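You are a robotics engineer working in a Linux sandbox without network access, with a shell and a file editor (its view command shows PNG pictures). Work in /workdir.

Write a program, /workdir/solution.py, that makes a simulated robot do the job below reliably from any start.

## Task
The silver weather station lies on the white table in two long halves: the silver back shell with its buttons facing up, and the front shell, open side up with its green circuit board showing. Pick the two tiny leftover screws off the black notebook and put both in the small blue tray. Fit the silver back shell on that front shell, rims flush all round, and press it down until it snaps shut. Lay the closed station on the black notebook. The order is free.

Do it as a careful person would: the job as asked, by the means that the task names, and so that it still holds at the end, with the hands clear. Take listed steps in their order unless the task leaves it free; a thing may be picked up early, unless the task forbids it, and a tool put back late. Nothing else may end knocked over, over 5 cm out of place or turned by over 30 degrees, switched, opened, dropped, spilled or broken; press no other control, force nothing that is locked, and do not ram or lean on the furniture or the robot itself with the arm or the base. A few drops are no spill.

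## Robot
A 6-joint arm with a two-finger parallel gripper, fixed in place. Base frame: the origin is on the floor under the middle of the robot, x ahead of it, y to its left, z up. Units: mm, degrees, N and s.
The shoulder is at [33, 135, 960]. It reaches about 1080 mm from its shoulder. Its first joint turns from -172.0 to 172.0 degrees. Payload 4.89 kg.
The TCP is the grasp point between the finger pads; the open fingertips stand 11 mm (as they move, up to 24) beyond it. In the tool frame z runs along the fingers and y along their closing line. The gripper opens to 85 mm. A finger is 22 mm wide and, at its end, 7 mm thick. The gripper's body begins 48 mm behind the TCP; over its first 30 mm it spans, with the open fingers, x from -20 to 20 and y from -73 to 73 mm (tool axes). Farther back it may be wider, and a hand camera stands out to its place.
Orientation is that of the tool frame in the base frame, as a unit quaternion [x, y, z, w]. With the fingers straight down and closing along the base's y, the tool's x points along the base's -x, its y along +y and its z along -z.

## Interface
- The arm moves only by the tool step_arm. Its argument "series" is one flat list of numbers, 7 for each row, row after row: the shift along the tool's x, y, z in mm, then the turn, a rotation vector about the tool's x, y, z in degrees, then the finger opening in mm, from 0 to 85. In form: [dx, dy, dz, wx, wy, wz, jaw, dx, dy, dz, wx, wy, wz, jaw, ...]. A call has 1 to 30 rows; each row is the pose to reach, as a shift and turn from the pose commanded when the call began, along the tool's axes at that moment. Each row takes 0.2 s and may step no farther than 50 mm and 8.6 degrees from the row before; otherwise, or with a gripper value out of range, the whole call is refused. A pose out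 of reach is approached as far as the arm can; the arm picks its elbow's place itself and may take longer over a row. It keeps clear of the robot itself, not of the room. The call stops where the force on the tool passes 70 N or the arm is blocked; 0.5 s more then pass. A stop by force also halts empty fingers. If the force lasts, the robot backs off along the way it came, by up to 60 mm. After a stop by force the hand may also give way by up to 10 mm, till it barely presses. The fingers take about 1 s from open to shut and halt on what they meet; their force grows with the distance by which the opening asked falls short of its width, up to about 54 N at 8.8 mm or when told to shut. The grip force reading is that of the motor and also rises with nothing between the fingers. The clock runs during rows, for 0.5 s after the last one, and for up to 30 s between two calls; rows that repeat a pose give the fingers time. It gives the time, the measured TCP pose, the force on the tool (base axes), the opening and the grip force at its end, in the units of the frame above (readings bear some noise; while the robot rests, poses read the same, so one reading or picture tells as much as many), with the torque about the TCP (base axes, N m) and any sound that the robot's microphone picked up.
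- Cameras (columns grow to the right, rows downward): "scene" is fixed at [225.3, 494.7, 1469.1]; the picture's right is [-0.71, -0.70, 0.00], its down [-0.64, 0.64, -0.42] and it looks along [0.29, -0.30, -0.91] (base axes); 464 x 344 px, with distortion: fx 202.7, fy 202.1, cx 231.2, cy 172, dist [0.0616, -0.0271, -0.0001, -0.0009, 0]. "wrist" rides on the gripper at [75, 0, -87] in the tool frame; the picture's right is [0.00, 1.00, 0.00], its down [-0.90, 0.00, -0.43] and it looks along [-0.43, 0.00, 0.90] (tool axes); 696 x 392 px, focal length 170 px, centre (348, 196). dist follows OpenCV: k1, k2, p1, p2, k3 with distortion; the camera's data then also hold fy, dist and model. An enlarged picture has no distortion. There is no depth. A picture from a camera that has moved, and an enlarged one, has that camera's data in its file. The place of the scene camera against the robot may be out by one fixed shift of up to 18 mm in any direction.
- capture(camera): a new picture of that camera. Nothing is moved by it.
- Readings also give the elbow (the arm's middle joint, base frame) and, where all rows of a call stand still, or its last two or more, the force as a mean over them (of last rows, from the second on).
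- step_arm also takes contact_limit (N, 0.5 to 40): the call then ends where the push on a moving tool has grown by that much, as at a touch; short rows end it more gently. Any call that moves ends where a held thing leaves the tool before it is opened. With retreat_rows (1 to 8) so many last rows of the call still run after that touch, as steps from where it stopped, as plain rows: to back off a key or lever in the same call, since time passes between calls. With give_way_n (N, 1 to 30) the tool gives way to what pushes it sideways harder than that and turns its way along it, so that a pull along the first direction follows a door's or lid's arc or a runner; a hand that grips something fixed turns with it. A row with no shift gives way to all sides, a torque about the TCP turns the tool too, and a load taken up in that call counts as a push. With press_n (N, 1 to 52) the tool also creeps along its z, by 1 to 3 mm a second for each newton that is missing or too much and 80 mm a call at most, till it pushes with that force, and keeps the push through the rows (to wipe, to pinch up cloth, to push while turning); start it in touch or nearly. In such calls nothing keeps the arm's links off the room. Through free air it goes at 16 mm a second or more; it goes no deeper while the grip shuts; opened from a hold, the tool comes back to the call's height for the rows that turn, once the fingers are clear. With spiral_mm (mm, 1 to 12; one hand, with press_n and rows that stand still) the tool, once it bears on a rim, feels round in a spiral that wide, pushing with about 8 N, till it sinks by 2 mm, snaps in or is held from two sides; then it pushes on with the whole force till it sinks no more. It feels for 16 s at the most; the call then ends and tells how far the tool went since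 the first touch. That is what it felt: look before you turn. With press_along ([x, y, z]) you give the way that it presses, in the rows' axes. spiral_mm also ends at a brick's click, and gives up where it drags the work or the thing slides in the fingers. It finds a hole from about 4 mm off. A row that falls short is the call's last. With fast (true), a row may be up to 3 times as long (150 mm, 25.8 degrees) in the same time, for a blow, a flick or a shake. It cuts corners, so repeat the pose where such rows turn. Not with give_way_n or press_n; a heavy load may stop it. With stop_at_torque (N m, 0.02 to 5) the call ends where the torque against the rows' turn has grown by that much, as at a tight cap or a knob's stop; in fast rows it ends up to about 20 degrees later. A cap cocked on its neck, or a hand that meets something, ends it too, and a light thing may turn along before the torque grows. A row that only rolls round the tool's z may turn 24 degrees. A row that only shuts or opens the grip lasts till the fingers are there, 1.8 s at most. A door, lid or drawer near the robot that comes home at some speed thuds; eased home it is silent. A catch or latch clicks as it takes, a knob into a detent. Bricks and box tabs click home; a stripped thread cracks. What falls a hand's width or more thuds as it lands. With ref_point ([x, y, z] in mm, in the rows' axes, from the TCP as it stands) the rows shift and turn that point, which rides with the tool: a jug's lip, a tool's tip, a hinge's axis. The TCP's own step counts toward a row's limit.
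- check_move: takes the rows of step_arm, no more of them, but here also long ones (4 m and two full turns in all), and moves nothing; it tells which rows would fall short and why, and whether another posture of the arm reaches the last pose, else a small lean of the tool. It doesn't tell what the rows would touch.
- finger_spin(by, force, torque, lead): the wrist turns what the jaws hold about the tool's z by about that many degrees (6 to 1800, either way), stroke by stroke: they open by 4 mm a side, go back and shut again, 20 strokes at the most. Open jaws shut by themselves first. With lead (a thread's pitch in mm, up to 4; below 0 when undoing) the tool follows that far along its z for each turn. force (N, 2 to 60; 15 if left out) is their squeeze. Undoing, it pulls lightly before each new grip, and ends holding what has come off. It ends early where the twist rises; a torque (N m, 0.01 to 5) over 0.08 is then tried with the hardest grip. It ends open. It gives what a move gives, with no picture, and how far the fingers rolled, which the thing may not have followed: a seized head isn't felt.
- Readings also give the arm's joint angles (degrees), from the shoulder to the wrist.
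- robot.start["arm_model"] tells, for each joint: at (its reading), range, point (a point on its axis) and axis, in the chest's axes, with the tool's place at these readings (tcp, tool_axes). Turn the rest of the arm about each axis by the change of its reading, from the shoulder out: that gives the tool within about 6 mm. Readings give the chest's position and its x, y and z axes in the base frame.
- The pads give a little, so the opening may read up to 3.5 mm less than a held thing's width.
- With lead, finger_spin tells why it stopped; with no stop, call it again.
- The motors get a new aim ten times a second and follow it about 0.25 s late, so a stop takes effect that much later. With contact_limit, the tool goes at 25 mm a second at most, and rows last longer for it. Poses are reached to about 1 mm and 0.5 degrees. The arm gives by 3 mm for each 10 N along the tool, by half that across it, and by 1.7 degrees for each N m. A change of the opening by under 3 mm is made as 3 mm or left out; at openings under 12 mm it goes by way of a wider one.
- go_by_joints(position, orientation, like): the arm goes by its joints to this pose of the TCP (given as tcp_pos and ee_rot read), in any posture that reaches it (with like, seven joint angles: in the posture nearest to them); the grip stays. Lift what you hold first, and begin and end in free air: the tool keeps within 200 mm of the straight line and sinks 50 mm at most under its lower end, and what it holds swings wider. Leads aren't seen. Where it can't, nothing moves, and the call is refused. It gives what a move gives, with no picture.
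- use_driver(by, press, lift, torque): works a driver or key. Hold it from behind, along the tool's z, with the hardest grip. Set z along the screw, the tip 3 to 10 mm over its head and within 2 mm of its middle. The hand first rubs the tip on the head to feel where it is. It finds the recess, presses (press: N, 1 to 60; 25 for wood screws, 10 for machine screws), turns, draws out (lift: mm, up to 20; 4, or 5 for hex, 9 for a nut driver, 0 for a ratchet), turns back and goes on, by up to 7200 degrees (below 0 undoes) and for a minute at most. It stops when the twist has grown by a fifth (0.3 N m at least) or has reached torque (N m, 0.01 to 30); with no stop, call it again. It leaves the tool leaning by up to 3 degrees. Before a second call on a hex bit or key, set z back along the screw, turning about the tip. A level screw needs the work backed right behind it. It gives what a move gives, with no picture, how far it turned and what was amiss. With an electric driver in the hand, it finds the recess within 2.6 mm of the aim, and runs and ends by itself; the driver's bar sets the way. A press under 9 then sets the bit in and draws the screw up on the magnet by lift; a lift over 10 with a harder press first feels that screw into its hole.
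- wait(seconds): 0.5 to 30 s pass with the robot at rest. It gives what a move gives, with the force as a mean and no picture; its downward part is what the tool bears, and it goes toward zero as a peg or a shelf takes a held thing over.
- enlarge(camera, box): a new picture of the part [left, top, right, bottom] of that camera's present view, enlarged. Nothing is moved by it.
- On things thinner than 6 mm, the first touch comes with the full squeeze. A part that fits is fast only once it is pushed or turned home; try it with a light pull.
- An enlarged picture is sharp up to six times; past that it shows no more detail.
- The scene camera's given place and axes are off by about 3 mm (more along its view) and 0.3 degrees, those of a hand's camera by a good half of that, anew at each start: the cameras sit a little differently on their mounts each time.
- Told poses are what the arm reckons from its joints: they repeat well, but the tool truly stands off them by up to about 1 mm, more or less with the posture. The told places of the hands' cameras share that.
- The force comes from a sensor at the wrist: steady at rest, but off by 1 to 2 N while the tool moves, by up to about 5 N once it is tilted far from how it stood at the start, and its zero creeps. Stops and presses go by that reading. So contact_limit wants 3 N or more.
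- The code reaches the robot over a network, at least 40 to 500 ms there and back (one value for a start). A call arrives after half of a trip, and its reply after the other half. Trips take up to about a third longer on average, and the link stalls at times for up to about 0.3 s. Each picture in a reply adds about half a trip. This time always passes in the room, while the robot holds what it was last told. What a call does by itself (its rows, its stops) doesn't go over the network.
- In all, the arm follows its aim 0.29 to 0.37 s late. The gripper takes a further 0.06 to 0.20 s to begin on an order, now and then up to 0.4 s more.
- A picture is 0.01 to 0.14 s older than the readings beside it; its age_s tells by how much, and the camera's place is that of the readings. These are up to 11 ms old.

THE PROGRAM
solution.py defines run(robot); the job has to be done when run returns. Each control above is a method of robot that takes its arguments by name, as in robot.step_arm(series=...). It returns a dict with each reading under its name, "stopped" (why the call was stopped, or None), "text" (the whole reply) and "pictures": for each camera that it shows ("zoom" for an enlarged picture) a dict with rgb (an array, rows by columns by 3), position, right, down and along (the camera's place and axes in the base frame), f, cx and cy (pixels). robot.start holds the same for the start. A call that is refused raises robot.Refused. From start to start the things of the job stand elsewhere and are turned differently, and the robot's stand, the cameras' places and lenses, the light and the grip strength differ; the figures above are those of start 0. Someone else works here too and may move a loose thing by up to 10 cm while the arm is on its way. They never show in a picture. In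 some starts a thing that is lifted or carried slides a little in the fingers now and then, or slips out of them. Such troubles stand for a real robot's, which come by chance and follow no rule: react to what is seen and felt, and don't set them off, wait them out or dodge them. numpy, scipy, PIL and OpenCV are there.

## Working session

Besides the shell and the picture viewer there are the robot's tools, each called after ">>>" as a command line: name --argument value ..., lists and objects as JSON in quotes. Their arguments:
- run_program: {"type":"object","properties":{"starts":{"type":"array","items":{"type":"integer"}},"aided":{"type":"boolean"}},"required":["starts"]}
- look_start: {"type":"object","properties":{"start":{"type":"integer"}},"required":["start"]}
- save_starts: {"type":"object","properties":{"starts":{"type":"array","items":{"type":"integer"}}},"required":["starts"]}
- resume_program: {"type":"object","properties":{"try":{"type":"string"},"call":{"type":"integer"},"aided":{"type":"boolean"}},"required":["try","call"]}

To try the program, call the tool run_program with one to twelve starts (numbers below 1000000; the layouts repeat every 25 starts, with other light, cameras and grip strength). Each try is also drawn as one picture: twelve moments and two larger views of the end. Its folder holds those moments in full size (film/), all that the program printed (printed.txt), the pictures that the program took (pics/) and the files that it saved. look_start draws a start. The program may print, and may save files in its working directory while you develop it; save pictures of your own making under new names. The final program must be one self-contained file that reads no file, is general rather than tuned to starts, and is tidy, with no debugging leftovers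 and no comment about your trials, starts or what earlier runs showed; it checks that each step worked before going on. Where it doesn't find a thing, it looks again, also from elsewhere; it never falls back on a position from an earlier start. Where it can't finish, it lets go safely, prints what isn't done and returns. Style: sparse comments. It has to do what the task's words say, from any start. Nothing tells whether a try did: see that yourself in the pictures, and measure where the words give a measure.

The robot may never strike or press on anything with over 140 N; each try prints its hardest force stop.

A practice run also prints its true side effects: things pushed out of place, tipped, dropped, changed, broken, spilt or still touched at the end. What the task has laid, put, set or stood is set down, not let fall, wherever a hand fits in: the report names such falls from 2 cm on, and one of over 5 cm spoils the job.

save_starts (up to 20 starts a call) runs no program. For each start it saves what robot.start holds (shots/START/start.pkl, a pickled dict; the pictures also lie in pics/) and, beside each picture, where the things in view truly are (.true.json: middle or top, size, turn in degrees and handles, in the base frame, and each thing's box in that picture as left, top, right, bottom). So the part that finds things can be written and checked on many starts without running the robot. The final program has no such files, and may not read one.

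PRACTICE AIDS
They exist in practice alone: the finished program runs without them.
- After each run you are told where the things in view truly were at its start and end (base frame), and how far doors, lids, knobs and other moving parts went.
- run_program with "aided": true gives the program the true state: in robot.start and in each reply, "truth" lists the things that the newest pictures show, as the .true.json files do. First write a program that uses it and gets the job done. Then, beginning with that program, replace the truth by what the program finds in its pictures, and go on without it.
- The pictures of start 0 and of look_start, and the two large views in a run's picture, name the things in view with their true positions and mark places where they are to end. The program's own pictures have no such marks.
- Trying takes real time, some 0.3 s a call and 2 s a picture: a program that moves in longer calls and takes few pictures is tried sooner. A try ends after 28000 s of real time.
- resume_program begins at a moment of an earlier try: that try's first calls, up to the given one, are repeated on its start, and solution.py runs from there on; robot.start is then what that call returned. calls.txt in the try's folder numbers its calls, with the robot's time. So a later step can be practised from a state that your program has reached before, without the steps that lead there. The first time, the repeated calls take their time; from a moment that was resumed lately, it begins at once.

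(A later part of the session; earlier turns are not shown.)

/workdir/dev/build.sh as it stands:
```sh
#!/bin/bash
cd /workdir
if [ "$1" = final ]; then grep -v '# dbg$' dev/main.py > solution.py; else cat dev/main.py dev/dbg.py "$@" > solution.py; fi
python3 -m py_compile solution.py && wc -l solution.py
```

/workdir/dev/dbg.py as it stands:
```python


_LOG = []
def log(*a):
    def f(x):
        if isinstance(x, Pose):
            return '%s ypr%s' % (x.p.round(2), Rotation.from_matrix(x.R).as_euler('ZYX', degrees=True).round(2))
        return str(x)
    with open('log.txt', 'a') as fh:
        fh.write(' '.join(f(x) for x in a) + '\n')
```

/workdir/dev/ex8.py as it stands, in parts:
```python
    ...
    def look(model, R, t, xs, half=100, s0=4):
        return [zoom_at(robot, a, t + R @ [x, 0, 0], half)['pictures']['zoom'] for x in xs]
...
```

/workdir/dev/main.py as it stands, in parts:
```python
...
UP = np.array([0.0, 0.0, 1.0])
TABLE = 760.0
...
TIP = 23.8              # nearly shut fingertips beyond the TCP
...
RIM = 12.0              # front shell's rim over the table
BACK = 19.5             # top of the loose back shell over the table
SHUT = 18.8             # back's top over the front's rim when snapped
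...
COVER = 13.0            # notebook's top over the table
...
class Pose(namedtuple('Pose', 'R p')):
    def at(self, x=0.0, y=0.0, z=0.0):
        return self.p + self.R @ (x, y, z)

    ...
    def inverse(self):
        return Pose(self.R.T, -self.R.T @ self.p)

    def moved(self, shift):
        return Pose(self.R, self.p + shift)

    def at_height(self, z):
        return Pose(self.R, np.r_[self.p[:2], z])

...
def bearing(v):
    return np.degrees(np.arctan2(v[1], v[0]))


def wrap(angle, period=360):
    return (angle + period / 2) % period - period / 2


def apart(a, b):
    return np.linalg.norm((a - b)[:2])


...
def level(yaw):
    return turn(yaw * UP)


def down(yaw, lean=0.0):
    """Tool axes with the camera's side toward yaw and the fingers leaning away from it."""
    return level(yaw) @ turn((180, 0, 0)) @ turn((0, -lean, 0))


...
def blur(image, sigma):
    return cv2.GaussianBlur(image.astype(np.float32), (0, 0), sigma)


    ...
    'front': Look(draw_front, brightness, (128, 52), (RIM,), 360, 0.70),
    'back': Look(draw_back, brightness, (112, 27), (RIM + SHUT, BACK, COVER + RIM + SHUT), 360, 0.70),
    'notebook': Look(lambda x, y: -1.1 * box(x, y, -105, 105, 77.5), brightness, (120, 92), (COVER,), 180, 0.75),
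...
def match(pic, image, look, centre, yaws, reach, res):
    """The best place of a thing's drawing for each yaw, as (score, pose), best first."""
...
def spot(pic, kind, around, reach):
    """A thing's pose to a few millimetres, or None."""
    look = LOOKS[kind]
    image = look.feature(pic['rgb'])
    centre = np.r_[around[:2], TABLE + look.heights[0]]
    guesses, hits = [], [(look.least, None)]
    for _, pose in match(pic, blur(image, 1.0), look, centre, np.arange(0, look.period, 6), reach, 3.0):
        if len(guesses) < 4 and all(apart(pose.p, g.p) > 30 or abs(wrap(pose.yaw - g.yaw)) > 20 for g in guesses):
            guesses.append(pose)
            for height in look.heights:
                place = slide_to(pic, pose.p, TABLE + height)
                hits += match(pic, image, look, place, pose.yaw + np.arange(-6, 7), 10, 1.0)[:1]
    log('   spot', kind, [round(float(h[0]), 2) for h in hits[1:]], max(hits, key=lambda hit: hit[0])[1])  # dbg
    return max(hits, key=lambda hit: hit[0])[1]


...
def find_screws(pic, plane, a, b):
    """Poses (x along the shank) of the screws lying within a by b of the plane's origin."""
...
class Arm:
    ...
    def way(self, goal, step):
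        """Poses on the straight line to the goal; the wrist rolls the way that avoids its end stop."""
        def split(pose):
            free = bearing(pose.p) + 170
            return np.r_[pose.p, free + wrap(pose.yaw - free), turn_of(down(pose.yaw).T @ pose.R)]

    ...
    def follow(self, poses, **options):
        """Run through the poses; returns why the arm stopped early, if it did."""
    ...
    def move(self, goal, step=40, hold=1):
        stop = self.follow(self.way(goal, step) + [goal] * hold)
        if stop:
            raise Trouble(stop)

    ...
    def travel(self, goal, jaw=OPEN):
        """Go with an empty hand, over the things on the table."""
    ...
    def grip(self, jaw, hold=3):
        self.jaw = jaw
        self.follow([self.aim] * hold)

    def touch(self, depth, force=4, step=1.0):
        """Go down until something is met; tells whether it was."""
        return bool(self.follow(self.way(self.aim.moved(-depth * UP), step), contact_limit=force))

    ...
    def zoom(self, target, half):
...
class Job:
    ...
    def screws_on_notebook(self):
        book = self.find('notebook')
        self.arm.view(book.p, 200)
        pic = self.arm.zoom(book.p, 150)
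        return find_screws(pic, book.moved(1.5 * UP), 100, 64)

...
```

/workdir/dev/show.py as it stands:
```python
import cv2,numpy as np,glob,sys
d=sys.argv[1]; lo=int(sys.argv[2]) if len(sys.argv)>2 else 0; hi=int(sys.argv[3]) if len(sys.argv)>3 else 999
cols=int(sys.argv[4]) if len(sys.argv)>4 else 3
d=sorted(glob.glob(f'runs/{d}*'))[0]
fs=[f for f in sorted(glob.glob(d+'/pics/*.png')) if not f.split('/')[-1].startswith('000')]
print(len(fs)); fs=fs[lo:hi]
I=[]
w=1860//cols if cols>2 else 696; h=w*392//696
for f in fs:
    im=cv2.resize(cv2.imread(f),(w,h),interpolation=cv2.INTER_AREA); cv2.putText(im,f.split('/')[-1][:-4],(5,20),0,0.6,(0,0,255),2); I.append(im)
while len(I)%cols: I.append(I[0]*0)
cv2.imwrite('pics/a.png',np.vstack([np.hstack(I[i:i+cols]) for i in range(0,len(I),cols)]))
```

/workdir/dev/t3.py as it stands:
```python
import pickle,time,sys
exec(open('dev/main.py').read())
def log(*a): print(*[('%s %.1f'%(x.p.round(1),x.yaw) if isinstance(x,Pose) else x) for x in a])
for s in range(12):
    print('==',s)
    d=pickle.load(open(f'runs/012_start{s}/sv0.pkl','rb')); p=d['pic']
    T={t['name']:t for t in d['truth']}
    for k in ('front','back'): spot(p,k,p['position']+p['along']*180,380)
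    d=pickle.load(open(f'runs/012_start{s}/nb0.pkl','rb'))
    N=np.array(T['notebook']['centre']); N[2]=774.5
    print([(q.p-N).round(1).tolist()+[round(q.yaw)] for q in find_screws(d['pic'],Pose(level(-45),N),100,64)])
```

```bash
cd /workdir && python3 - <<'E'
s=open('dev/main.py').read()
a=s.index("    centre = np.r_[around[:2], TABLE + look.heights[0]]")
b=s.index("    log('   spot'")
s=s[:a]+'''    hits = [(look.least, None)]
    for height in look.heights:
        centre, guesses = np.r_[around[:2], TABLE + height], []
        for _, pose in match(pic, blur(image, 1.0), look, centre, np.arange(0, look.period, 6), reach, 3.0):
            if len(guesses) < 4 and all(apart(pose.p, g.p) > 30 or abs(wrap(pose.yaw - g.yaw)) > 20 for g in guesses):
                guesses.append(pose)
                hits += match(pic, image, look, pose.p, pose.yaw + np.arange(-6, 7), 10, 1.0)[:1]
'''+s[b:]
s=s.replace("(RIM + SHUT, BACK, COVER + RIM + SHUT)","(BACK, RIM + SHUT, COVER + RIM + SHUT)")
open('dev/main.py','w').write(s)
E
python3 dev/t3.py | grep 'spot back'; dev/build.sh
```

```text
   spot back [0.86, 0.67, 0.54, 0.53, 0.71, 0.72, 0.53, 0.5, 0.7, 0.54, 0.49, 0.55] [354.1 708.8 779.5] -45.0
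   spot back [0.89, 0.44, 0.44, 0.48, 0.74, 0.45, 0.5, 0.5, 0.59, 0.53, 0.46, 0.49] [283.4 706.6 779.5] -45.0
   spot back [0.87, 0.55, 0.49, 0.52, 0.77, 0.56, 0.51, 0.46, 0.58, 0.6, 0.49, 0.46] [314.6 745.8 779.5] -44.0
   spot back [0.83, 0.56, 0.51, 0.57, 0.73, 0.55, 0.53, 0.59, 0.65, 0.52, 0.54, 0.48] [318.3 749.1 779.5] -45.0
   spot back [0.86, 0.54, 0.4, 0.42, 0.71, 0.42, 0.38, 0.38, 0.57, 0.41, 0.41, 0.43] [390.  747.1 779.5] -45.0
   spot back [0.86, 0.59, 0.54, 0.53, 0.75, 0.6, 0.53, 0.5, 0.67, 0.6, 0.55, 0.58] [354.4 782.6 779.5] -45.0
   spot back [0.86, 0.56, 0.53, 0.52, 0.75, 0.57, 0.5, 0.52, 0.6, 0.59, 0.54, 0.53] [349.8 780.3 779.5] -45.0
   spot back [0.87, 0.5, 0.51, 0.45, 0.77, 0.49, 0.49, 0.46, 0.61, 0.45, 0.48, 0.46] [315.5 746.1 779.5] -45.0
   spot back [0.9, 0.55, 0.42, 0.5, 0.75, 0.43, 0.5, 0.5, 0.6, 0.44, 0.52, 0.47] [283.7 706.7 779.5] -45.0
   spot back [0.7, 0.83, 0.63, 0.6, 0.69, 0.62, 0.59, 0.7, 0.66, 0.58, 0.56, 0.54] [353.2 778.8 779.5] -45.0
   spot back [0.89, 0.44, 0.44, 0.43, 0.77, 0.45, 0.44, 0.43, 0.61, 0.46, 0.43, 0.48] [316.4 744.5 779.5] -45.0
   spot back [0.85, 0.53, 0.53, 0.49, 0.7, 0.54, 0.49, 0.46, 0.56, 0.55, 0.47, 0.46] [356.4 776.8 779.5] -45.0
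689 solution.py
```

>>> run_program --starts '[1]'

```text
start 1: the program ran to its end; ended at 236 s after 189 calls; force stops 1, the hardest at 70 N; side effects: none; picture: runs/013_start1/film.png
truly, at the start (base frame, mm): screw tray middle [540.0, 643.0, 768.0], turned 38.0 degrees; silver weather station middle [495.0, 495.0, 767.0], turned -45.0 degrees; notebook middle [679.0, 283.0, 766.0], turned 45.0 degrees; silver station back shell middle [283.0, 707.0, 770.0], turned -45.0 degrees
truly, at the end (base frame, mm): screw tray middle [540.0, 644.0, 768.0], turned 38.0 degrees; silver weather station middle [681.0, 282.0, 780.0], turned -45.0 degrees; notebook middle [680.0, 283.0, 766.0], turned 45.0 degrees; silver station back shell middle [681.0, 282.0, 794.0], turned -45.0 degrees; silver station hour button middle [709.0, 246.0, 802.0], slid to -0.0 (shut 0.0, open 1.0); silver station unit button middle [717.0, 254.0, 802.0], slid to -0.0 (shut 0.0, open 1.0); silver station alarm button middle [700.0, 237.0, 802.0], slid to -0.0 (shut 0.0, open 1.0); silver station channel button middle [726.0, 263.0, 802.0], slid to -0.0 (shut 0.0, open 1.0); silver station battery cover middle [631.0, 332.0, 804.0], turned -45.0 degrees; stand cord middle [794.0, 501.0, 765.0]; charger second slot spring middle [895.0, 474.0, 783.0], slid to -0.0 (shut 0.0, open 2.0); charger start button middle [960.0, 416.0, 788.0], slid to -0.0 (shut 0.0, open 1.0); charger first slot spring middle [912.0, 494.0, 783.0], slid to -0.0 (shut 0.0, open 2.0); battery charger middle [944.0, 449.0, 773.0], turned -41.0 degrees
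truly, parts that move: silver station alarm button slides from 0 (shut) to 1 (open) mm: -0 at the start, -0 to -0 on the way, -0 at the end; silver station hour button slides from 0 (shut) to 1 (open) mm: -0 at the start, -0 to -0 on the way, -0 at the end; silver station talk button slides from 0 (shut) to 1 (open) mm: -0 at the start, -0 to -0 on the way, -0 at the end; tester button slides from 0 (shut) to 1 (open) mm: -0 at the start, -0 to -0 on the way, -0 at the end; silver station unit button slides from 0 (shut) to 1 (open) mm: -0 at the start, -0 to -0 on the way, -0 at the end; silver station channel button slides from 0 (shut) to 1 (open) mm: -0 at the start, -0 to -0 on the way, -0 at the end; charger second slot spring slides from 0 (shut) to 2 (open) mm: -0 at the start, -0 to -0 on the way, -0 at the end; sensor send button slides from 0 (shut) to 1 (open) mm: -0 at the start, -0 to -0 on the way, -0 at the end
clear_screws: the fingers missed the screw
clear_screws: the fingers missed the screw
```

```bash
cd /workdir && ls runs/013_start1; grep -v '^   check' runs/013_start1/log.txt | cut -c1-230 | head -150; grep '^   check' runs/013_start1/log.txt | head -2
```

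```text
calls.txt
film
film.png
log.txt
pics
printed.txt
solution.py
STEP close_station
find front
     > 3.6 [339.6, 603.7, 941.8] [-0.4, -0.9, -0.2] 85.1 0.0 {}   
   spot back [0.88, 0.57, 0.47, 0.54, 0.72, 0.62, 0.47, 0.46, 0.63, 0.56, 0.46, 0.47] [283.92 706.79 779.5 ] ypr[-45.   0.   0.]
   spot notebook [0.43, 0.4, 0.37, 0.36] None
   spot tray [0.91, 0.79, 0.75, 0.65] [544.06 643.42 770.  ] ypr[38.  0.  0.]
   spot front [0.83, 0.56, 0.5, 0.53] [496.12 492.8  772.  ] ypr[-44.   0.   0.]
     > 10.6 [469.8, 466.3, 953.5] [-1.0, -0.8, -1.4] 85.1 0.2 {}   
   spot notebook [0.9, 0.61, 0.54, 0.51] [678.46 281.56 773.  ] ypr[135.   0.   0.]
   spot front [0.85, 0.61, 0.54, 0.46] [495.41 492.1  772.  ] ypr[-45.   0.   0.]
     > 15.9 [490.2, 497.7, 854.2] [-0.2, -1.2, 1.1] 85.1 0.0 {}   
     > 17.4 [489.7, 497.7, 831.7] [-0.7, -0.6, 0.8] 85.1 0.0 {}   
   fit front 12 13 0.39 [494.75 493.65 772.83] ypr[-4.497e+01  9.000e-02 -2.000e-02]
     > 19.1 [490.1, 497.7, 854.5] [-1.3, -1.0, -0.4] 85.1 0.0 {}   
     > 21.5 [277.9, 712.3, 854.7] [0.1, -1.6, -0.8] 85.1 0.1 {}   
     > 23.0 [278.1, 712.4, 839.2] [-0.1, -1.1, 0.6] 85.1 0.0 {}   
   fit back 9 9 0.32 [282.72 706.01 780.39] ypr[-4.489e+01  1.000e-02 -1.120e+00]
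   misfit [[-300.09, 0.22, 7.57], [-300.1, 0.52, 7.54]]
     > 25.0 [276.8, 710.9, 802.6] [0.3, -0.3, 1.4] 85.1 0.0 {}   
     > 26.9 [277.0, 711.7, 780.2] [-0.3, -1.1, 1.0] 85.1 0.0 {'contact_limit': 6}   
     > 29.2 [277.0, 711.7, 780.6] [0.0, -1.3, 2.3] 72.5 53.5 {}   
     > 30.9 [276.8, 711.3, 809.0] [0.4, -0.9, -1.1] 72.5 53.6 {}   
   fit back 6 6 0.27 [281.78 704.84 808.72] ypr[-44.97   0.13  -1.21]
   held [-8.09 -1.07  0.3 ] ypr[-1.7981e+02 -1.0000e-01  1.7992e+02]
     > 35.4 [549.8, 560.1, 809.5] [-0.5, -0.9, -1.1] 72.5 53.9 {}   
   fit front 8 8 0.54 [494.69 493.78 772.59] ypr[-44.92   0.05  -0.19]
     > 37.4 [489.6, 499.9, 809.7] [-0.3, -0.3, -0.9] 72.5 54.1 {}   
     > 38.9 [489.7, 499.8, 802.0] [0.0, -0.1, -1.0] 72.5 54.1 {}   
   fit back 6 6 0.27 [494.64 493.41 801.73] ypr[-4.493e+01 -3.000e-02 -2.000e-01]
   held [-8.01 -1.06  0.3 ] ypr[-1.7984e+02 -1.2000e-01  1.7987e+02]
   misfit [[0.22, -0.28, 28.83], [0.22, -0.32, 28.96]]
     > 41.0 [489.7, 500.5, 798.9] [0.2, -0.5, -0.1] 72.5 53.8 {}   
   fit back 6 6 0.29 [494.61 493.76 798.39] ypr[-44.93   0.1    0.32]
   held [-8.24 -1.33  0.51] ypr[-179.84   -0.18  179.92]
   misfit [[-0.04, -0.05, 25.75], [-0.04, -0.09, 25.37]]
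     > 43.2 [489.7, 499.8, 796.3] [-0.3, -1.3, -0.9] 72.5 53.8 {}   
     > 45.8 [490.2, 500.5, 793.0] [-0.9, -1.2, 0.8] 72.5 53.8 {'contact_limit': 5} stopped in row 10: the force on the tool changed by as much as was asked; the commanded pose now lies on the row's line, as far along as the tool g
   fit back 6 6 0.27 [494.97 493.88 792.88] ypr[-44.93   0.11  -0.07]
   held [-8.05 -1.34  0.12] ypr[-1.7984e+02 -1.1000e-01  1.7993e+02]
   misfit [[0.13, 0.29, 20.27], [0.13, 0.25, 19.83]]
     > 48.1 [490.2, 500.5, 793.0] [-0.7, -0.7, 0.4] 85.1 0.1 {}   
     > 49.8 [489.0, 499.5, 852.5] [0.0, -0.4, -0.9] 85.1 0.0 {}   
   fit back 9 9 0.21 [494.93 494.09 792.82] ypr[-44.92   0.11   0.05]
   misfit [[-0.06, 0.38, 20.2], [-0.06, 0.4, 19.78]]
     > 53.0 [489.0, 499.5, 852.4] [-0.3, -0.4, -0.7] 0.0 43.3 {}   
     > 54.5 [494.5, 494.0, 822.5] [-1.0, -0.3, 0.6] 0.0 43.2 {}   
     > 57.0 [494.4, 494.1, 815.7] [-0.1, -1.1, 1.4] 0.0 43.6 {'contact_limit': 4} stopped in row 9: the force on the tool changed by as much as was asked; the commanded pose now lies on the row's line, as far along as the tool got
     > 59.3 [494.2, 494.0, 814.4] [-6.6, -5.9, 27.8] 0.0 43.7 {'press_n': 30}  snap 
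     > 62.0 [494.5, 494.1, 861.9] [-0.4, -0.9, 0.0] 0.0 43.1 {}   
     > 63.5 [489.1, 499.9, 852.8] [-0.8, -1.4, 0.3] 85.1 0.0 {}   
   fit back 9 9 0.17 [494.94 494.1  791.65] ypr[-4.489e+01  9.000e-02  4.000e-02]
   misfit [[-0.05, 0.36, 18.98], [-0.05, 0.46, 18.64]]
STEP clear_screws
find tray
     > 65.4 [489.4, 499.8, 855.0] [-0.4, -1.1, -0.2] 85.1 0.0 {}   
     > 69.7 [519.4, 615.3, 952.1] [-0.6, -1.6, 0.2] 85.1 0.1 {}   
   spot tray [0.95, 0.79, 0.75, 0.65] [542.12 644.44 770.  ] ypr[38.  0.  0.]
     > 72.4 [568.4, 675.4, 880.2] [-1.1, -0.9, 0.3] 85.1 0.1 {}   
   spot tray [0.97, 0.81, 0.76, 0.67] [541.95 643.04 770.  ] ypr[38.  0.  0.]
find notebook
     > 76.7 [643.4, 267.5, 955.9] [-0.5, 0.0, -0.9] 85.1 0.0 {}   
   spot notebook [0.95, 0.65, 0.58, 0.53] [679.17 280.85 773.  ] ypr[135.   0.   0.]
     > 79.7 [715.9, 295.7, 883.8] [0.4, -0.7, -0.3] 85.1 0.0 {}   
   blob 8.9 x 2.8 area 8 [106.9 -67.6]
   blob 8.2 x 3.4 area 16 [-35.8 -27.3]
   blob 8.6 x 3.1 area 14 [34.4 33.2]
   blob 19.6 x 2.3 area 28 [-91.3  71.1]
   blob 3.5 x 2.1 area 6 [-67.9  71.2]
   blob 4.0 x 1.8 area 6 [-59.5  71.3]
     > 82.0 [723.6, 274.9, 856.8] [-0.3, -0.1, 0.3] 18.4 0.0 {}   
     > 83.5 [723.2, 274.3, 819.8] [0.2, -1.2, 0.8] 18.4 0.1 {}   
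   blob 7.3 x 2.6 area 13 [-1.6 -0.3]
   screw [724.15 276.42 774.5 ] ypr[59.49  0.    0.  ]
     > 85.3 [723.9, 276.3, 803.8] [-0.8, -0.4, 0.7] 18.4 0.1 {}   
     > 87.8 [724.0, 276.2, 796.6] [-0.4, -0.4, 1.4] 18.4 0.0 {'contact_limit': 3} stopped in row 9: the force on the tool changed by as much as was asked; the commanded pose now lies on the row's line, as far along as the tool got
     > 90.0 [724.0, 276.1, 796.7] [0.1, -0.5, 1.2] 3.2 48.5 {}   
     > 91.3 [723.8, 276.3, 803.1] [-0.6, -1.3, -0.3] 3.2 48.5 {}   
     > 92.8 [723.4, 276.4, 820.0] [0.0, 0.0, -0.6] 3.2 49.1 {}   
     > 95.1 [657.7, 444.7, 819.4] [0.0, -1.2, 0.3] 3.2 48.7 {}   
     > 98.2 [532.5, 635.7, 819.8] [-0.4, 0.0, -0.7] 3.2 49.3 {}   
     > 99.5 [532.5, 635.8, 807.9] [0.0, -0.2, 1.1] 3.2 49.1 {}   
     > 103.8 [532.4, 635.7, 787.8] [-0.2, -1.0, 1.0] 3.2 49.3 {'contact_limit': 3} stopped in row 18: the force on the tool changed by as much as was asked; the commanded pose now lies on the row's line, as far along as the tool g
     > 104.7 [532.5, 635.8, 788.8] [0.0, -1.3, -0.2] 3.2 48.6 {}   
     > 106.4 [532.6, 635.8, 788.8] [-0.2, -1.3, -0.1] 14.0 0.1 {}   
     > 108.3 [532.7, 635.4, 855.0] [0.4, -0.5, 0.7] 14.0 0.0 {}   
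find tray
     > 110.3 [517.9, 614.6, 952.3] [-0.2, -1.7, -0.3] 84.9 0.1 {}   
   spot tray [0.95, 0.79, 0.75, 0.65] [541.33 643.83 770.  ] ypr[38.  0.  0.]
     > 113.0 [567.3, 674.6, 879.8] [-0.5, -1.2, -0.3] 84.9 0.1 {}   
   spot tray [0.97, 0.81, 0.76, 0.67] [542.12 644.44 770.  ] ypr[38.  0.  0.]
   blob 7.9 x 2.5 area 8 [-12.3  -2. ]
find notebook
     > 117.3 [644.5, 267.0, 956.5] [-0.9, -0.4, 0.0] 84.9 0.1 {}   
   spot notebook [0.95, 0.65, 0.58, 0.53] [679.17 280.85 773.  ] ypr[135.   0.   0.]
     > 120.2 [715.6, 296.3, 883.8] [-0.7, -0.8, -0.2] 84.9 0.0 {}   
   blob 8.7 x 3.0 area 14 [34.3 32.9]
     > 122.3 [631.0, 281.8, 856.2] [-0.1, -1.1, 0.9] 18.4 0.0 {}   
     > 123.8 [631.1, 281.5, 819.4] [-0.6, -1.6, 0.2] 18.4 0.1 {}   
   blob 10.3 x 8.2 area 46 [-19.   -6.4]
   blob 7.4 x 2.8 area 14 [-1.8 -0.3]
   blob 7.4 x 2.3 area 14 [-19.3  19.2]
   screw [632.33 283.5  774.5 ] ypr[60.97  0.    0.  ]
     > 125.7 [632.2, 282.9, 803.3] [0.8, -0.5, 0.5] 18.4 0.1 {}   
     > 128.3 [632.5, 282.9, 796.9] [-0.4, -1.1, -0.2] 18.4 0.1 {'contact_limit': 3} stopped in row 10: the force on the tool changed by as much as was asked; the commanded pose now lies on the row's line, as far along as the tool 
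     > 130.7 [631.8, 282.7, 799.5] [-0.6, -0.4, 1.5] 0.0 42.8 {} stopped in row 4: the held thing left the tool; the commanded pose is now the measured one  
     > 132.0 [631.7, 283.0, 804.9] [0.3, -0.7, 0.0] 0.0 43.0 {}   
     > 133.5 [631.4, 282.8, 854.7] [0.0, -0.6, -0.8] 0.0 43.2 {}   
STEP clear_screws
find tray
     > 136.9 [518.3, 616.7, 951.2] [0.4, -1.5, 0.0] 85.1 0.0 {}   
   spot tray [0.95, 0.79, 0.75, 0.64] [541.33 643.83 770.  ] ypr[38.  0.  0.]
     > 139.5 [567.6, 674.5, 879.1] [-0.6, -0.8, -0.5] 85.1 0.0 {}   
   spot tray [0.97, 0.81, 0.76, 0.67] [541.95 643.04 770.  ] ypr[38.  0.  0.]
   blob 7.9 x 2.4 area 9 [-11.3  -1. ]
find notebook
     > 143.9 [644.5, 267.2, 954.9] [-0.5, 0.0, -0.1] 85.1 0.0 {}   
   spot notebook [0.95, 0.65, 0.58, 0.53] [679.98 280.26 773.  ] ypr[135.   0.   0.]
     > 146.8 [716.2, 295.9, 883.0] [-0.4, -1.1, 0.6] 85.1 0.0 {}   
   blob 8.4 x 3.1 area 14 [33.6 32.3]
     > 148.9 [633.6, 281.5, 855.2] [0.1, -0.7, -0.1] 18.4 0.1 {}   
     > 150.4 [633.6, 281.3, 818.0] [0.4, -0.6, 0.3] 18.4 0.1 {}   
   blob 10.0 x 6.3 area 37 [-18.4  -6.5]
   blob 7.3 x 2.6 area 13 [-1.9 -0.1]
   blob 7.9 x 2.4 area 16 [-19.1  19.2]
   screw [634.28 282.8  774.5 ] ypr[58.75  0.    0.  ]
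     > 152.3 [634.9, 283.0, 801.9] [-0.2, -0.8, 0.1] 18.4 0.0 {}   
     > 154.4 [635.0, 283.1, 796.9] [-0.3, -0.6, 0.5] 18.4 0.0 {'contact_limit': 3} stopped in row 7: the force on the tool changed by as much as was asked; the commanded pose now lies on the row's line, as far along as the tool go
     > 155.5 [634.7, 283.2, 797.3] [-0.9, -0.7, -0.3] 6.0 0.1 {} stopped in row 1: the force on the tool passed its limit at 70 N (the readings are from after the stop); the commanded pose is now the measured one  
     > 156.8 [634.5, 283.0, 803.4] [-0.5, -1.0, 0.0] 0.0 43.4 {}   
     > 158.3 [634.5, 283.0, 855.4] [-0.2, -0.9, 0.0] 0.0 43.5 {}   
STEP clear_screws
find tray
     > 161.7 [517.4, 614.1, 952.8] [-0.5, -1.1, -0.8] 85.1 0.0 {}   
   spot tray [0.95, 0.79, 0.75, 0.64] [542.12 644.44 770.  ] ypr[38.  0.  0.]
     > 164.4 [567.9, 675.2, 879.9] [0.3, -0.5, -0.4] 85.1 0.2 {}   
   spot tray [0.97, 0.81, 0.76, 0.67] [541.95 643.04 770.  ] ypr[38.  0.  0.]
   blob 7.9 x 2.2 area 8 [-11.4  -0.9]
find notebook
     > 168.6 [645.5, 265.8, 955.1] [-0.5, -0.8, -0.7] 85.1 0.0 {}   
   spot notebook [0.95, 0.64, 0.58, 0.53] [679.98 280.26 773.  ] ypr[135.   0.   0.]
     > 171.5 [716.6, 295.3, 882.8] [-0.1, -1.1, 0.3] 85.1 0.0 {}   
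   blob 8.6 x 3.1 area 15 [32.  30.5]
     > 173.6 [635.4, 281.3, 855.2] [0.3, -0.7, 0.0] 18.4 0.1 {}   
     > 175.1 [635.9, 281.5, 818.2] [-0.1, -0.3, -0.6] 18.4 0.1 {}   
   blob 10.2 x 4.3 area 25 [-16.9  -7.7]
   blob 7.3 x 2.8 area 14 [-1.9 -0.1]
   screw [636.73 282.9  774.5 ] ypr[55.  0.  0.]
     > 176.9 [636.6, 281.9, 802.3] [-0.9, -1.0, 0.8] 18.4 0.1 {}   
     > 179.1 [637.2, 282.9, 796.8] [-0.6, -0.8, 2.6] 18.4 0.0 {'contact_limit': 3} stopped in row 8: the force on the tool changed by as much as was asked; the commanded pose now lies on the row's line, as far along as the tool go
     > 181.2 [637.2, 282.9, 796.8] [-0.5, -0.7, 1.3] 3.2 48.9 {}   
   check {'stopped': None, 'every row is in reach': '', 'pictures': {}}
   check {'stopped': None, 'every row is in reach': '', 'pictures': {}}
```

View /workdir/runs/013_start1/film.png

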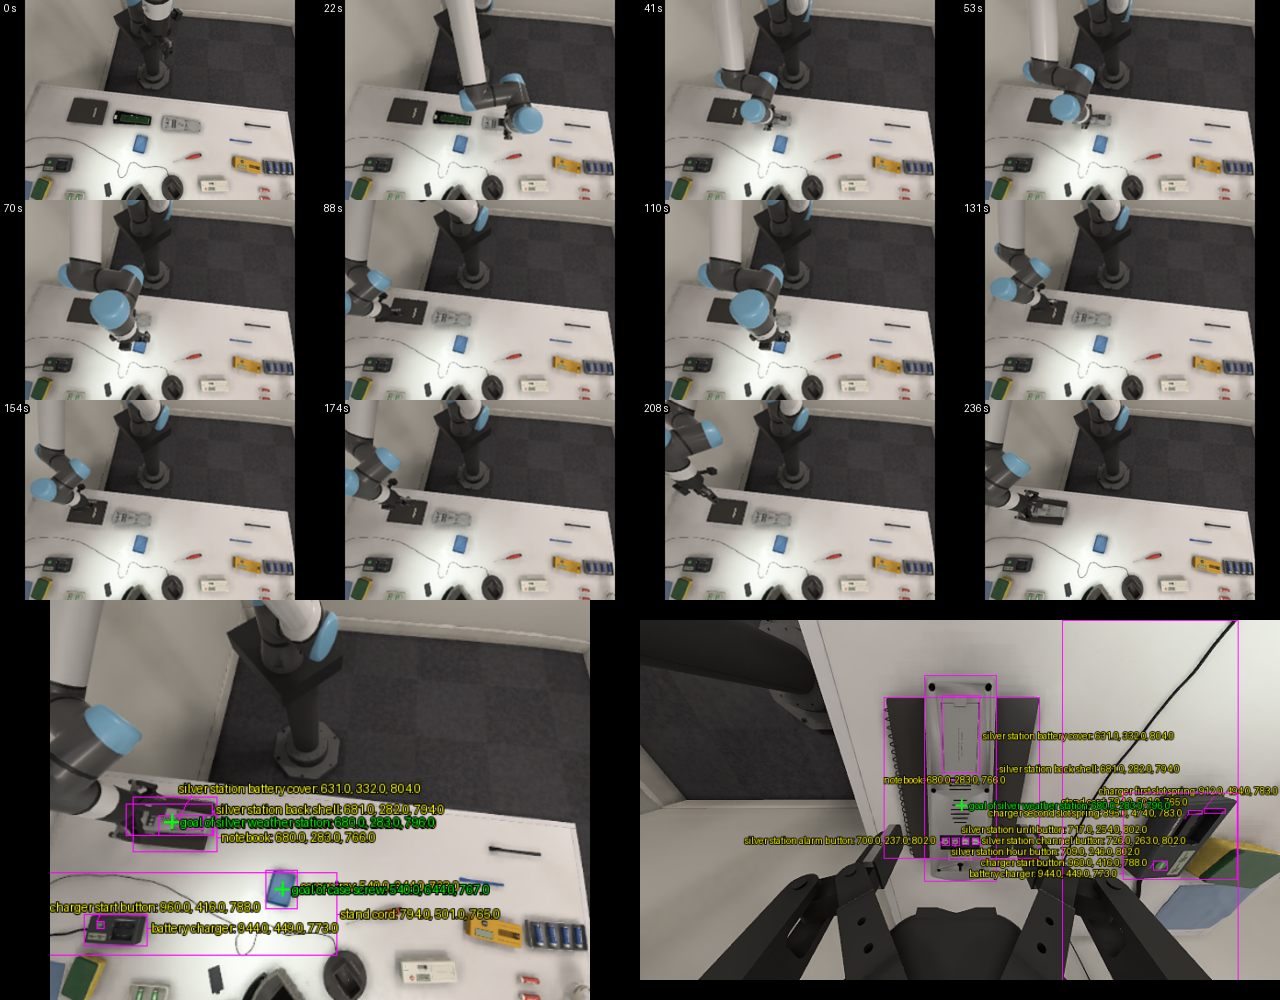

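```bash
cd /workdir && cat > dev/x1.py <<'E'

def run(robot):
    job = Job(robot); arm = job.arm
    screws = job.screws_on_notebook()
    screw = max(screws, key=lambda s: s.p[0])
    CAL = 1.2
    def trial(off, lift, across, jaw0=18):
        nonlocal screw
        for _ in range(3):
            free = bearing(screw.p) + 180
            above = Pose(down(free + wrap(screw.yaw + across - free, 180)), screw.p + (TIP + 20) * UP)
            arm.travel(above, jaw=jaw0 + (6 if across else 0))
            near = find_screws(arm.zoom(screw.p, 58), Pose(level(above.yaw), screw.p), 15, 12)
            if not near:
                screw = max(job.screws_on_notebook(), key=lambda s: s.p[0]); continue
            last, screw = screw, min(near, key=lambda s: apart(s.p, screw.p))
            if apart(screw.p, last.p) < 4 and abs(wrap(screw.yaw - last.yaw, 180)) < 12: break
        R = down(free + wrap(screw.yaw + across - free, 180))
        arm.move(Pose(R, screw.p + (TIP + 4) * UP + R[:, 1] * (CAL - off)), step=8, hold=2)
        arm.touch(12, force=3)
        z0 = arm.pose.p[2]
        if lift: arm.move(arm.aim.moved(lift * UP), hold=1)
        z1 = arm.pose.p[2]
        y = arm.pose.inverse().at(*screw.p)[1] + CAL
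        arm.grip(0, hold=3)
        r = arm.reading
        res = (r['opening'], round(r['tcp_pos'][2] - z1, 1), r['contact_force'][2], (r['stopped'] or '')[18:60])
        arm.follow(arm.way(arm.aim.moved(8 * UP), 3) + [arm.aim.moved(8 * UP)])
        log('TRIAL across', across, 'y %.1f' % y, 'z %.1f +%.1f' % (z0, z1 - z0), res, 'held', arm.opening)
        if arm.opening > 1.2:
            arm.touch(12, force=3)
            arm.move(arm.aim.moved(1.5 * UP), hold=0)
        arm.grip(18)
    for lift in (0, 1.0):
        for off in (0, 0.7, -0.7, 1.4, -1.4, 2.2, -2.2, 0, 1.4, -1.4):
            trial(off, lift, 0)
    for off in (0, 1.5, -1.5, 0, 1.5, -1.5):
        trial(off, 0, 90)
E
dev/build.sh dev/x1.py
```

```text
727 solution.py
```

>>> run_program --starts '[1]'

```text
start 1: the program ran to its end; ended at 498 s after 315 calls; force stops 0; side effects: none; picture: runs/014_start1/film.png
truly, at the start (base frame, mm): screw tray middle [540.0, 643.0, 768.0], turned 38.0 degrees; silver weather station middle [495.0, 495.0, 767.0], turned -45.0 degrees; notebook middle [679.0, 283.0, 766.0], turned 45.0 degrees; silver station back shell middle [283.0, 707.0, 770.0], turned -45.0 degrees
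truly, at the end (base frame, mm): case screw middle [728.0, 279.0, 777.0], turned 139.0 degrees; screw tray middle [540.0, 643.0, 768.0], turned 38.0 degrees; case screw middle [632.0, 283.0, 775.0], turned -43.0 degrees; silver weather station middle [495.0, 495.0, 767.0], turned -45.0 degrees; notebook middle [680.0, 283.0, 766.0], turned 45.0 degrees; stand cord middle [794.0, 501.0, 765.0]; charger start button middle [960.0, 416.0, 788.0], slid to -0.0 (shut 0.0, open 1.0); battery charger middle [944.0, 449.0, 773.0], turned -41.0 degrees; battery charger cord middle [1118.0, 325.0, 779.0]; sponge middle [1061.0, 502.0, 776.0]; rechargeable battery middle [973.0, 634.0, 771.0], turned 45.0 degrees; rechargeable tray middle [958.0, 647.0, 767.0], turned -42.0 degrees; rechargeable battery middle [943.0, 660.0, 771.0], turned 50.0 degrees; grey station battery cover middle [802.0, 719.0, 762.0], turned -109.0 degrees
truly, parts that move: silver station channel button slides from 0 (shut) to 1 (open) mm: -0 at the start, -0 to -0 on the way, -0 at the end; tester button slides from 0 (shut) to 1 (open) mm: -0 at the start, -0 to -0 on the way, -0 at the end; silver station alarm button slides from 0 (shut) to 1 (open) mm: -0 at the start, -0 to -0 on the way, -0 at the end; silver station hour button slides from 0 (shut) to 1 (open) mm: -0 at the start, -0 to -0 on the way, -0 at the end; charger start button slides from 0 (shut) to 1 (open) mm: -0 at the start, -0 to -0 on the way, -0 at the end; silver station talk button slides from 0 (shut) to 1 (open) mm: -0 at the start, -0 to -0 on the way, -0 at the end
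```

```bash
cd /workdir && grep -E 'TRIAL' runs/014_start1/log.txt; grep -E 'blob' runs/014_start1/log.txt | head -40 | tr '\n' ';'; python3 dev/show.py 014 0 24 4
```

```text
TRIAL across 0 y 0.4 z 796.8 +0.0 (0.0, np.float64(2.8), 2.0, 'the held thing left the tool; the commande') held 0.0
TRIAL across 0 y 0.2 z 796.9 +0.0 (0.0, np.float64(2.6), 1.1, 'the held thing left the tool; the commande') held 0.0
TRIAL across 0 y -0.8 z 796.8 +0.0 (3.2, np.float64(0.0), 0.6, '') held 3.2
TRIAL across 0 y 1.5 z 796.8 +0.0 (1.6, np.float64(0.4), 2.4, '') held 1.6
TRIAL across 0 y -1.8 z 796.9 +0.0 (1.6, np.float64(0.5), 2.2, '') held 1.6
TRIAL across 0 y 2.5 z 796.7 +0.0 (1.6, np.float64(0.8), 2.6, '') held 1.6
TRIAL across 0 y -2.9 z 796.8 +0.0 (1.6, np.float64(0.5), 1.9, '') held 1.6
TRIAL across 0 y 0.2 z 796.7 +0.0 (1.6, np.float64(0.8), 2.1, '') held 1.6
TRIAL across 0 y 1.3 z 796.8 +0.0 (1.6, np.float64(0.6), 1.4, '') held 1.6
TRIAL across 0 y -1.6 z 797.1 +0.0 (1.6, np.float64(0.3), 2.2, '') held 1.6
TRIAL across 0 y -0.5 z 796.7 +1.2 (1.6, np.float64(0.0), 0.5, '') held 1.6
TRIAL across 0 y 0.5 z 796.7 +1.1 (1.6, np.float64(0.1), 0.2, '') held 1.6
TRIAL across 0 y -1.0 z 796.9 +1.0 (1.6, np.float64(0.0), -0.1, '') held 1.6
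TRIAL across 0 y 1.8 z 796.7 +1.1 (1.6, np.float64(0.1), 0.2, '') held 1.6
TRIAL across 0 y -2.0 z 796.9 +1.0 (1.6, np.float64(0.1), 0.1, '') held 1.6
TRIAL across 0 y 2.3 z 796.8 +0.9 (1.6, np.float64(0.0), 0.1, '') held 1.6
TRIAL across 0 y -2.3 z 796.7 +1.2 (1.6, np.float64(0.0), 0.1, '') held 1.6
TRIAL across 0 y 0.7 z 796.7 +1.1 (1.6, np.float64(0.0), 0.2, '') held 1.6
TRIAL across 0 y 1.0 z 796.8 +1.0 (1.6, np.float64(0.0), 0.3, '') held 1.6
TRIAL across 0 y -1.1 z 796.9 +0.9 (1.6, np.float64(0.0), 0.2, '') held 1.6
TRIAL across 90 y -0.6 z 796.5 +0.0 (1.6, np.float64(0.9), 3.3, '') held 1.6
TRIAL across 90 y 1.4 z 796.5 +0.0 (1.6, np.float64(1.0), 2.2, '') held 1.6
TRIAL across 90 y -1.3 z 796.6 +0.0 (1.6, np.float64(0.7), 3.0, '') held 1.6
TRIAL across 90 y 1.0 z 796.4 +0.0 (2.3, np.float64(0.3), 1.3, '') held 2.3
TRIAL across 90 y 2.0 z 796.6 +0.0 (1.6, np.float64(0.7), 2.7, '') held 1.6
TRIAL across 90 y -0.9 z 796.5 +0.0 (2.8, np.float64(0.2), 1.2, '') held 3.2
   blob 8.2 x 2.8 area 15 [-36.3 -27.9];   blob 8.5 x 3.1 area 13 [34.  32.6];   blob 7.4 x 2.6 area 13 [-1.6 -0.6];   blob 8.4 x 2.5 area 16 [-18.9  19.1];   blob 7.5 x 2.8 area 14 [-0.6 -3.1];   blob 7.5 x 2.8 area 15 [0.2 0.6];   blob 7.6 x 2.9 area 15 [-0.4 -0.8];   blob 7.5 x 2.5 area 15 [-19.3  19.1];   blob 5.3 x 3.3 area 13 [ 6.6 -1.7];   blob 6.4 x 2.4 area 12 [-19.9  19. ];   blob 5.8 x 3.3 area 14 [-0.4  0.1];   blob 7.1 x 2.5 area 13 [-19.6  19.1];   blob 5.8 x 3.5 area 14 [-0.4  1.6];   blob 5.5 x 3.5 area 14 [ 0.  -1.5];   blob 4.9 x 1.4 area 5 [-20.8  18.4];   blob 5.8 x 3.5 area 14 [-0.1  1.8];   blob 5.8 x 2.4 area 10 [-20.4  18.7];   blob 5.5 x 3.3 area 14 [ 0.5 -2.6];   blob 6.0 x 3.3 area 15 [-0.   0.4];   blob 5.8 x 3.5 area 15 [-0.1  1.3];   blob 6.2 x 2.5 area 12 [-20.1  18.9];   blob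 5.8 x 3.5 area 14 [-0.1 -1.5];   blob 5.8 x 3.5 area 14 [-0.9  0.3];   blob 5.5 x 1.7 area 7 [-20.5  18.4];   blob 5.8 x 3.3 area 14 [ 0.1 -0.1];   blob 5.3 x 1.7 area 7 [-20.7  18.4];   blob 5.8 x 3.3 area 14 [-0.1 -0.8];   blob 5.8 x 3.5 area 14 [-0.1  1.4];   blob 5.7 x 3.5 area 14 [ 0.1 -2. ];   blob 8.3 x 2.6 area 17 [-18.9  19.1];   blob 5.8 x 3.3 area 14 [-0.4  2.2];   blob 6.2 x 2.6 area 12 [-20.1  18.9];   blob 11.4 x 6.0 area 55 [-10.1 -14.9];   blob 5.8 x 3.5 area 14 [-0.1 -2.3];   blob 8.8 x 2.6 area 18 [-18.7  19.1];   blob 6.0 x 3.3 area 14 [-0.5  0.7];   blob 11.1 x 5.9 area 53 [-10.8 -15.1];   blob 5.8 x 3.5 area 14 [0.4 1. ];   blob 7.6 x 2.6 area 15 [-19.3  19.1];   blob 10.5 x 2.8 area 22 [-17.8 -19.1];46
```

View /workdir/pics/a.png

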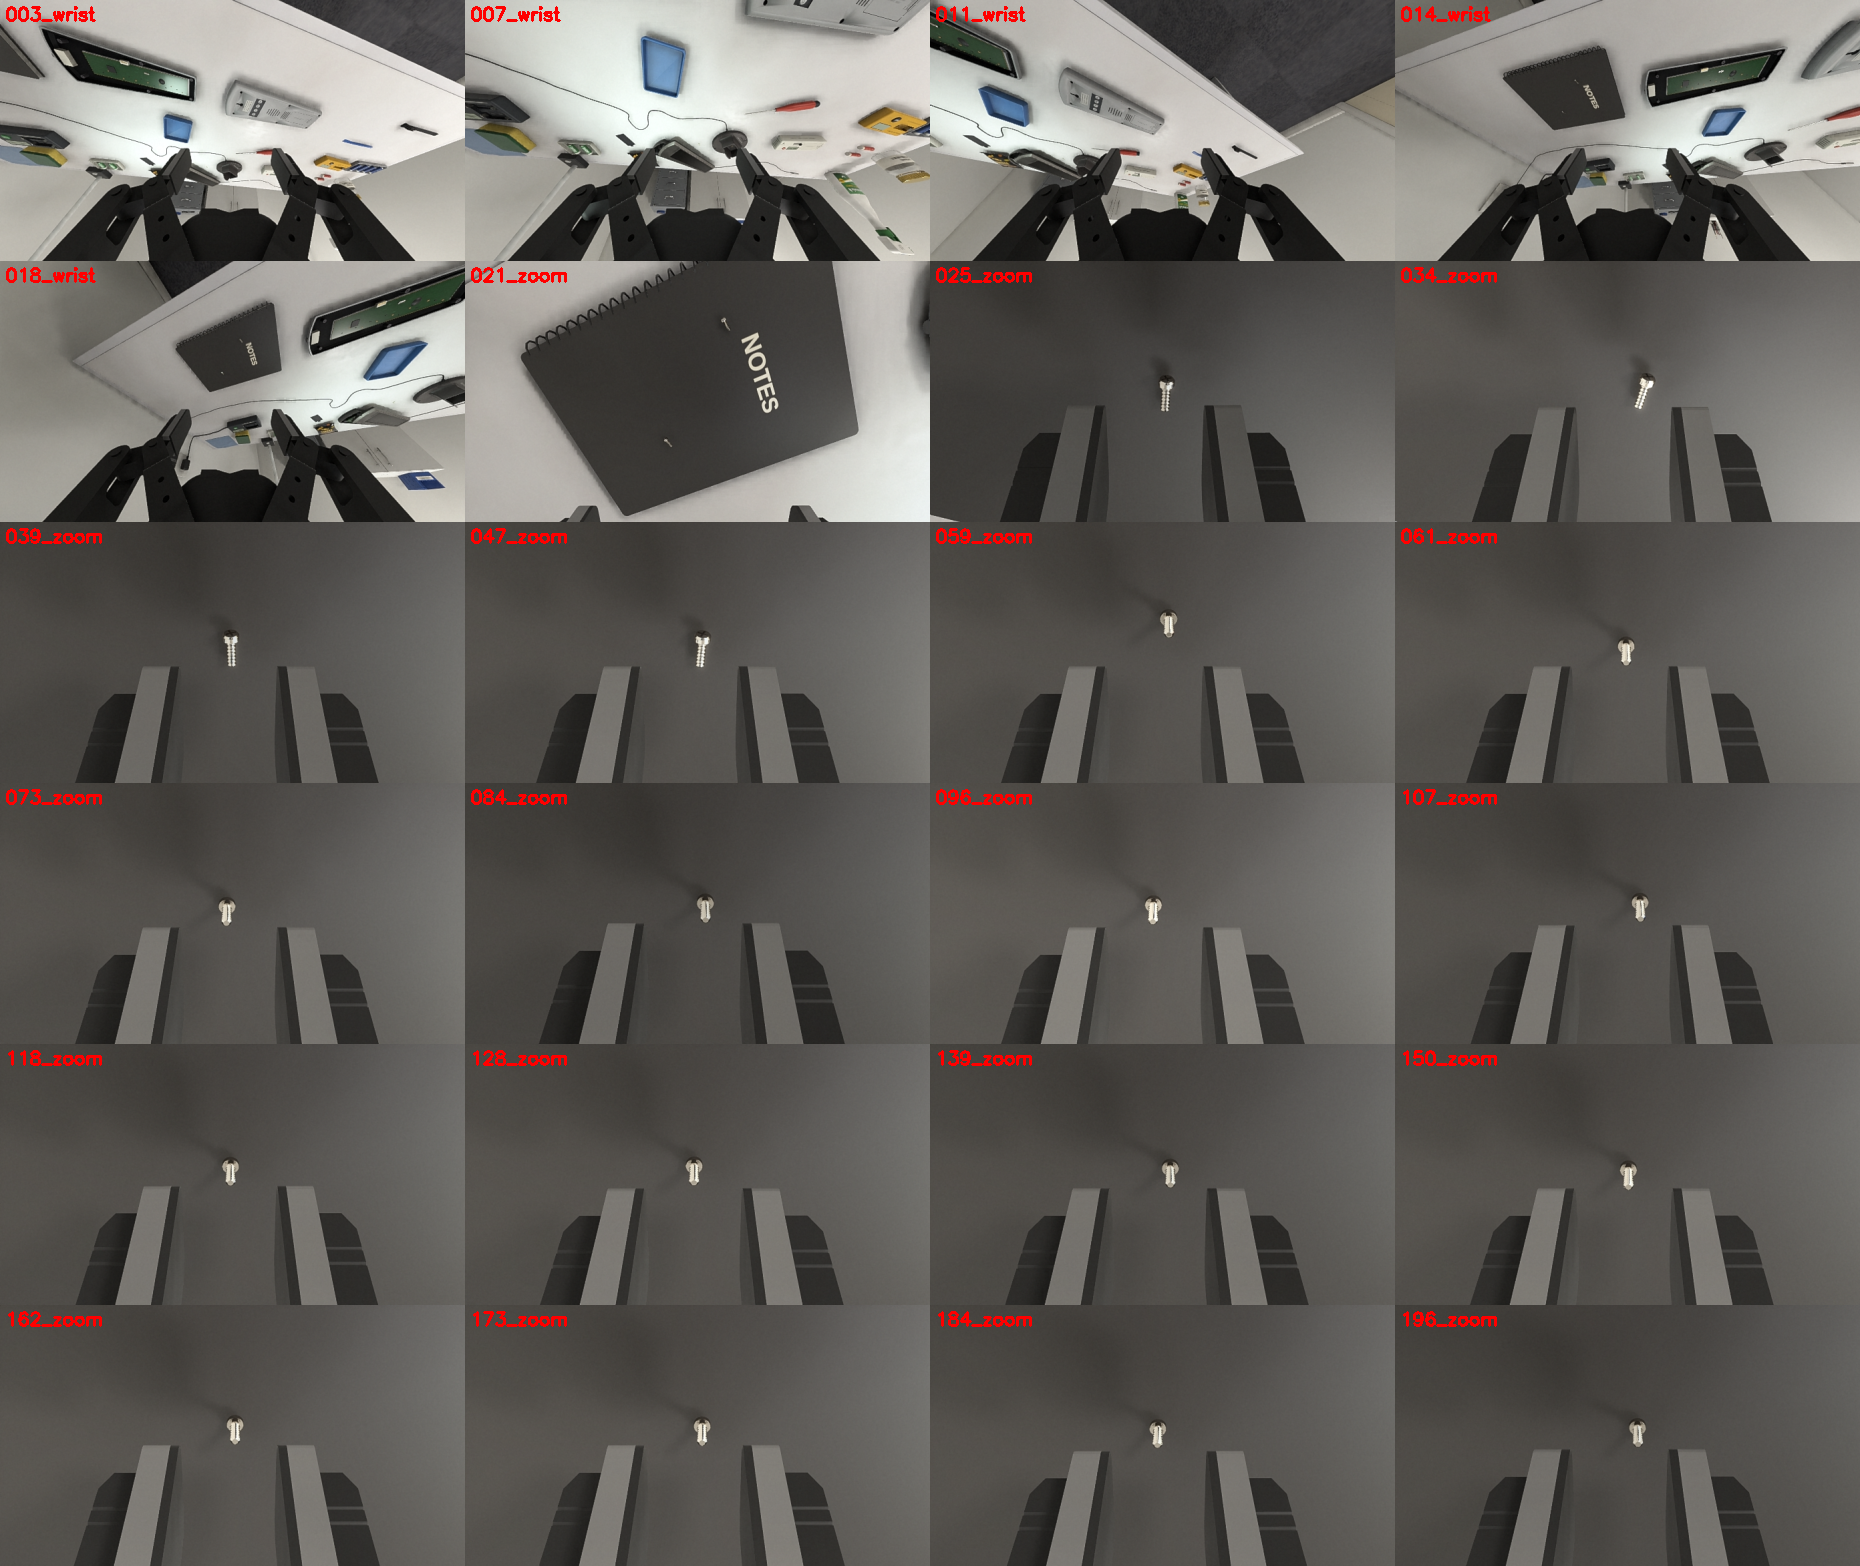

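```bash
cd /workdir && cat > dev/x2.py <<'E'

def run(robot):
    job = Job(robot); arm = job.arm
    screws = job.screws_on_notebook()
    screw = max(screws, key=lambda s: s.p[0])
    book = job.seen['notebook']
    CAL = 1.2
    sizes = []
    olog = globals()['log']
    def spy(*a):
        if str(a[0]).startswith('   blob') and np.linalg.norm(a[1]) < 14: sizes.append(float(a[0].split()[1]))
        olog(*a)
    globals()['log'] = spy
    def trial(name, dz=0, across=0, jaw=0, along=0, look=False, **opt):
        nonlocal screw
        for _ in range(6):
            free = bearing(screw.p) + 180
            above = Pose(down(free + wrap(screw.yaw + across - free, 180)), screw.p + (TIP + 20) * UP)
            arm.travel(above, jaw=18)
            sizes.clear()
            near = find_screws(arm.zoom(screw.p, 58), Pose(level(above.yaw), screw.p), 15, 12)
            if not near:
                screw = min(job.screws_on_notebook(), key=lambda s: apart(s.p, screw.p)); continue
            last, screw = screw, min(near, key=lambda s: apart(s.p, screw.p))
            if sizes and sizes[0] < 6.4:
                log('TRIAL   upright, toppling')
                a = level(bearing(screw.p) + 45)[:, 0] * (1 if (book.p - screw.p) @ level(bearing(screw.p) + 45)[:, 0] > 0 else -1)
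                arm.jaw = 0
                arm.move(Pose(arm.aim.R, screw.p - 22 * a + (TIP + 20) * UP), hold=3)
                arm.move(Pose(arm.aim.R, screw.p - 22 * a + (TIP + 3) * UP), step=8)
                arm.move(Pose(arm.aim.R, screw.p + 0 * a + (TIP + 3) * UP), step=5)
                screw = screw.moved(10 * a)
                continue
            if apart(screw.p, last.p) < 5 and abs(wrap(screw.yaw - last.yaw, 180)) < 20: break
        R = down(free + wrap(screw.yaw + across - free, 180))
        arm.move(Pose(R, screw.p + (TIP + 3) * UP + R[:, 1] * CAL + R[:, 0] * along), step=8, hold=2)
        arm.touch(12, force=3)
        z0 = arm.pose.p[2]
        if dz: arm.move(arm.aim.moved(dz * UP), hold=1)
        z1 = arm.pose.p[2]; f1 = arm.reading['contact_force'][2]
        y = arm.pose.inverse().at(*screw.p)[1] + CAL
        arm.jaw = jaw; arm.follow([arm.aim] * 3, **opt)
        r = arm.reading
        res = (r['opening'], r['finger_force'], float(round(r['tcp_pos'][2] - z1, 1)), r['contact_force'][2], (r['stopped'] or '')[18:60])
        top = arm.aim.at_height(z0 + 8)
        arm.follow(arm.way(top, 3) + [top])
        log('TRIAL', name, 'y %.1f' % y, 'z %.1f %+.1f f %.1f' % (z0, z1 - z0, f1), res, 'held', arm.opening)
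        if look: arm.zoom(arm.pose.at(0, 0, 22), 40)
        if arm.opening > 1.2:
            arm.move(arm.aim.at_height(z0 + 0.8), step=3)
        arm.grip(18)
    for k in range(6):
        trial('base', look=k < 2)
        trial('pre8', dz=-3, look=k < 1)
        trial('jaw2', jaw=2, look=k < 1)
        trial('across', across=90, look=k < 1)
        trial('pre15', dz=-6)
        trial('lift', dz=0.7)
E
dev/build.sh dev/x2.py
```

```text
747 solution.py
```

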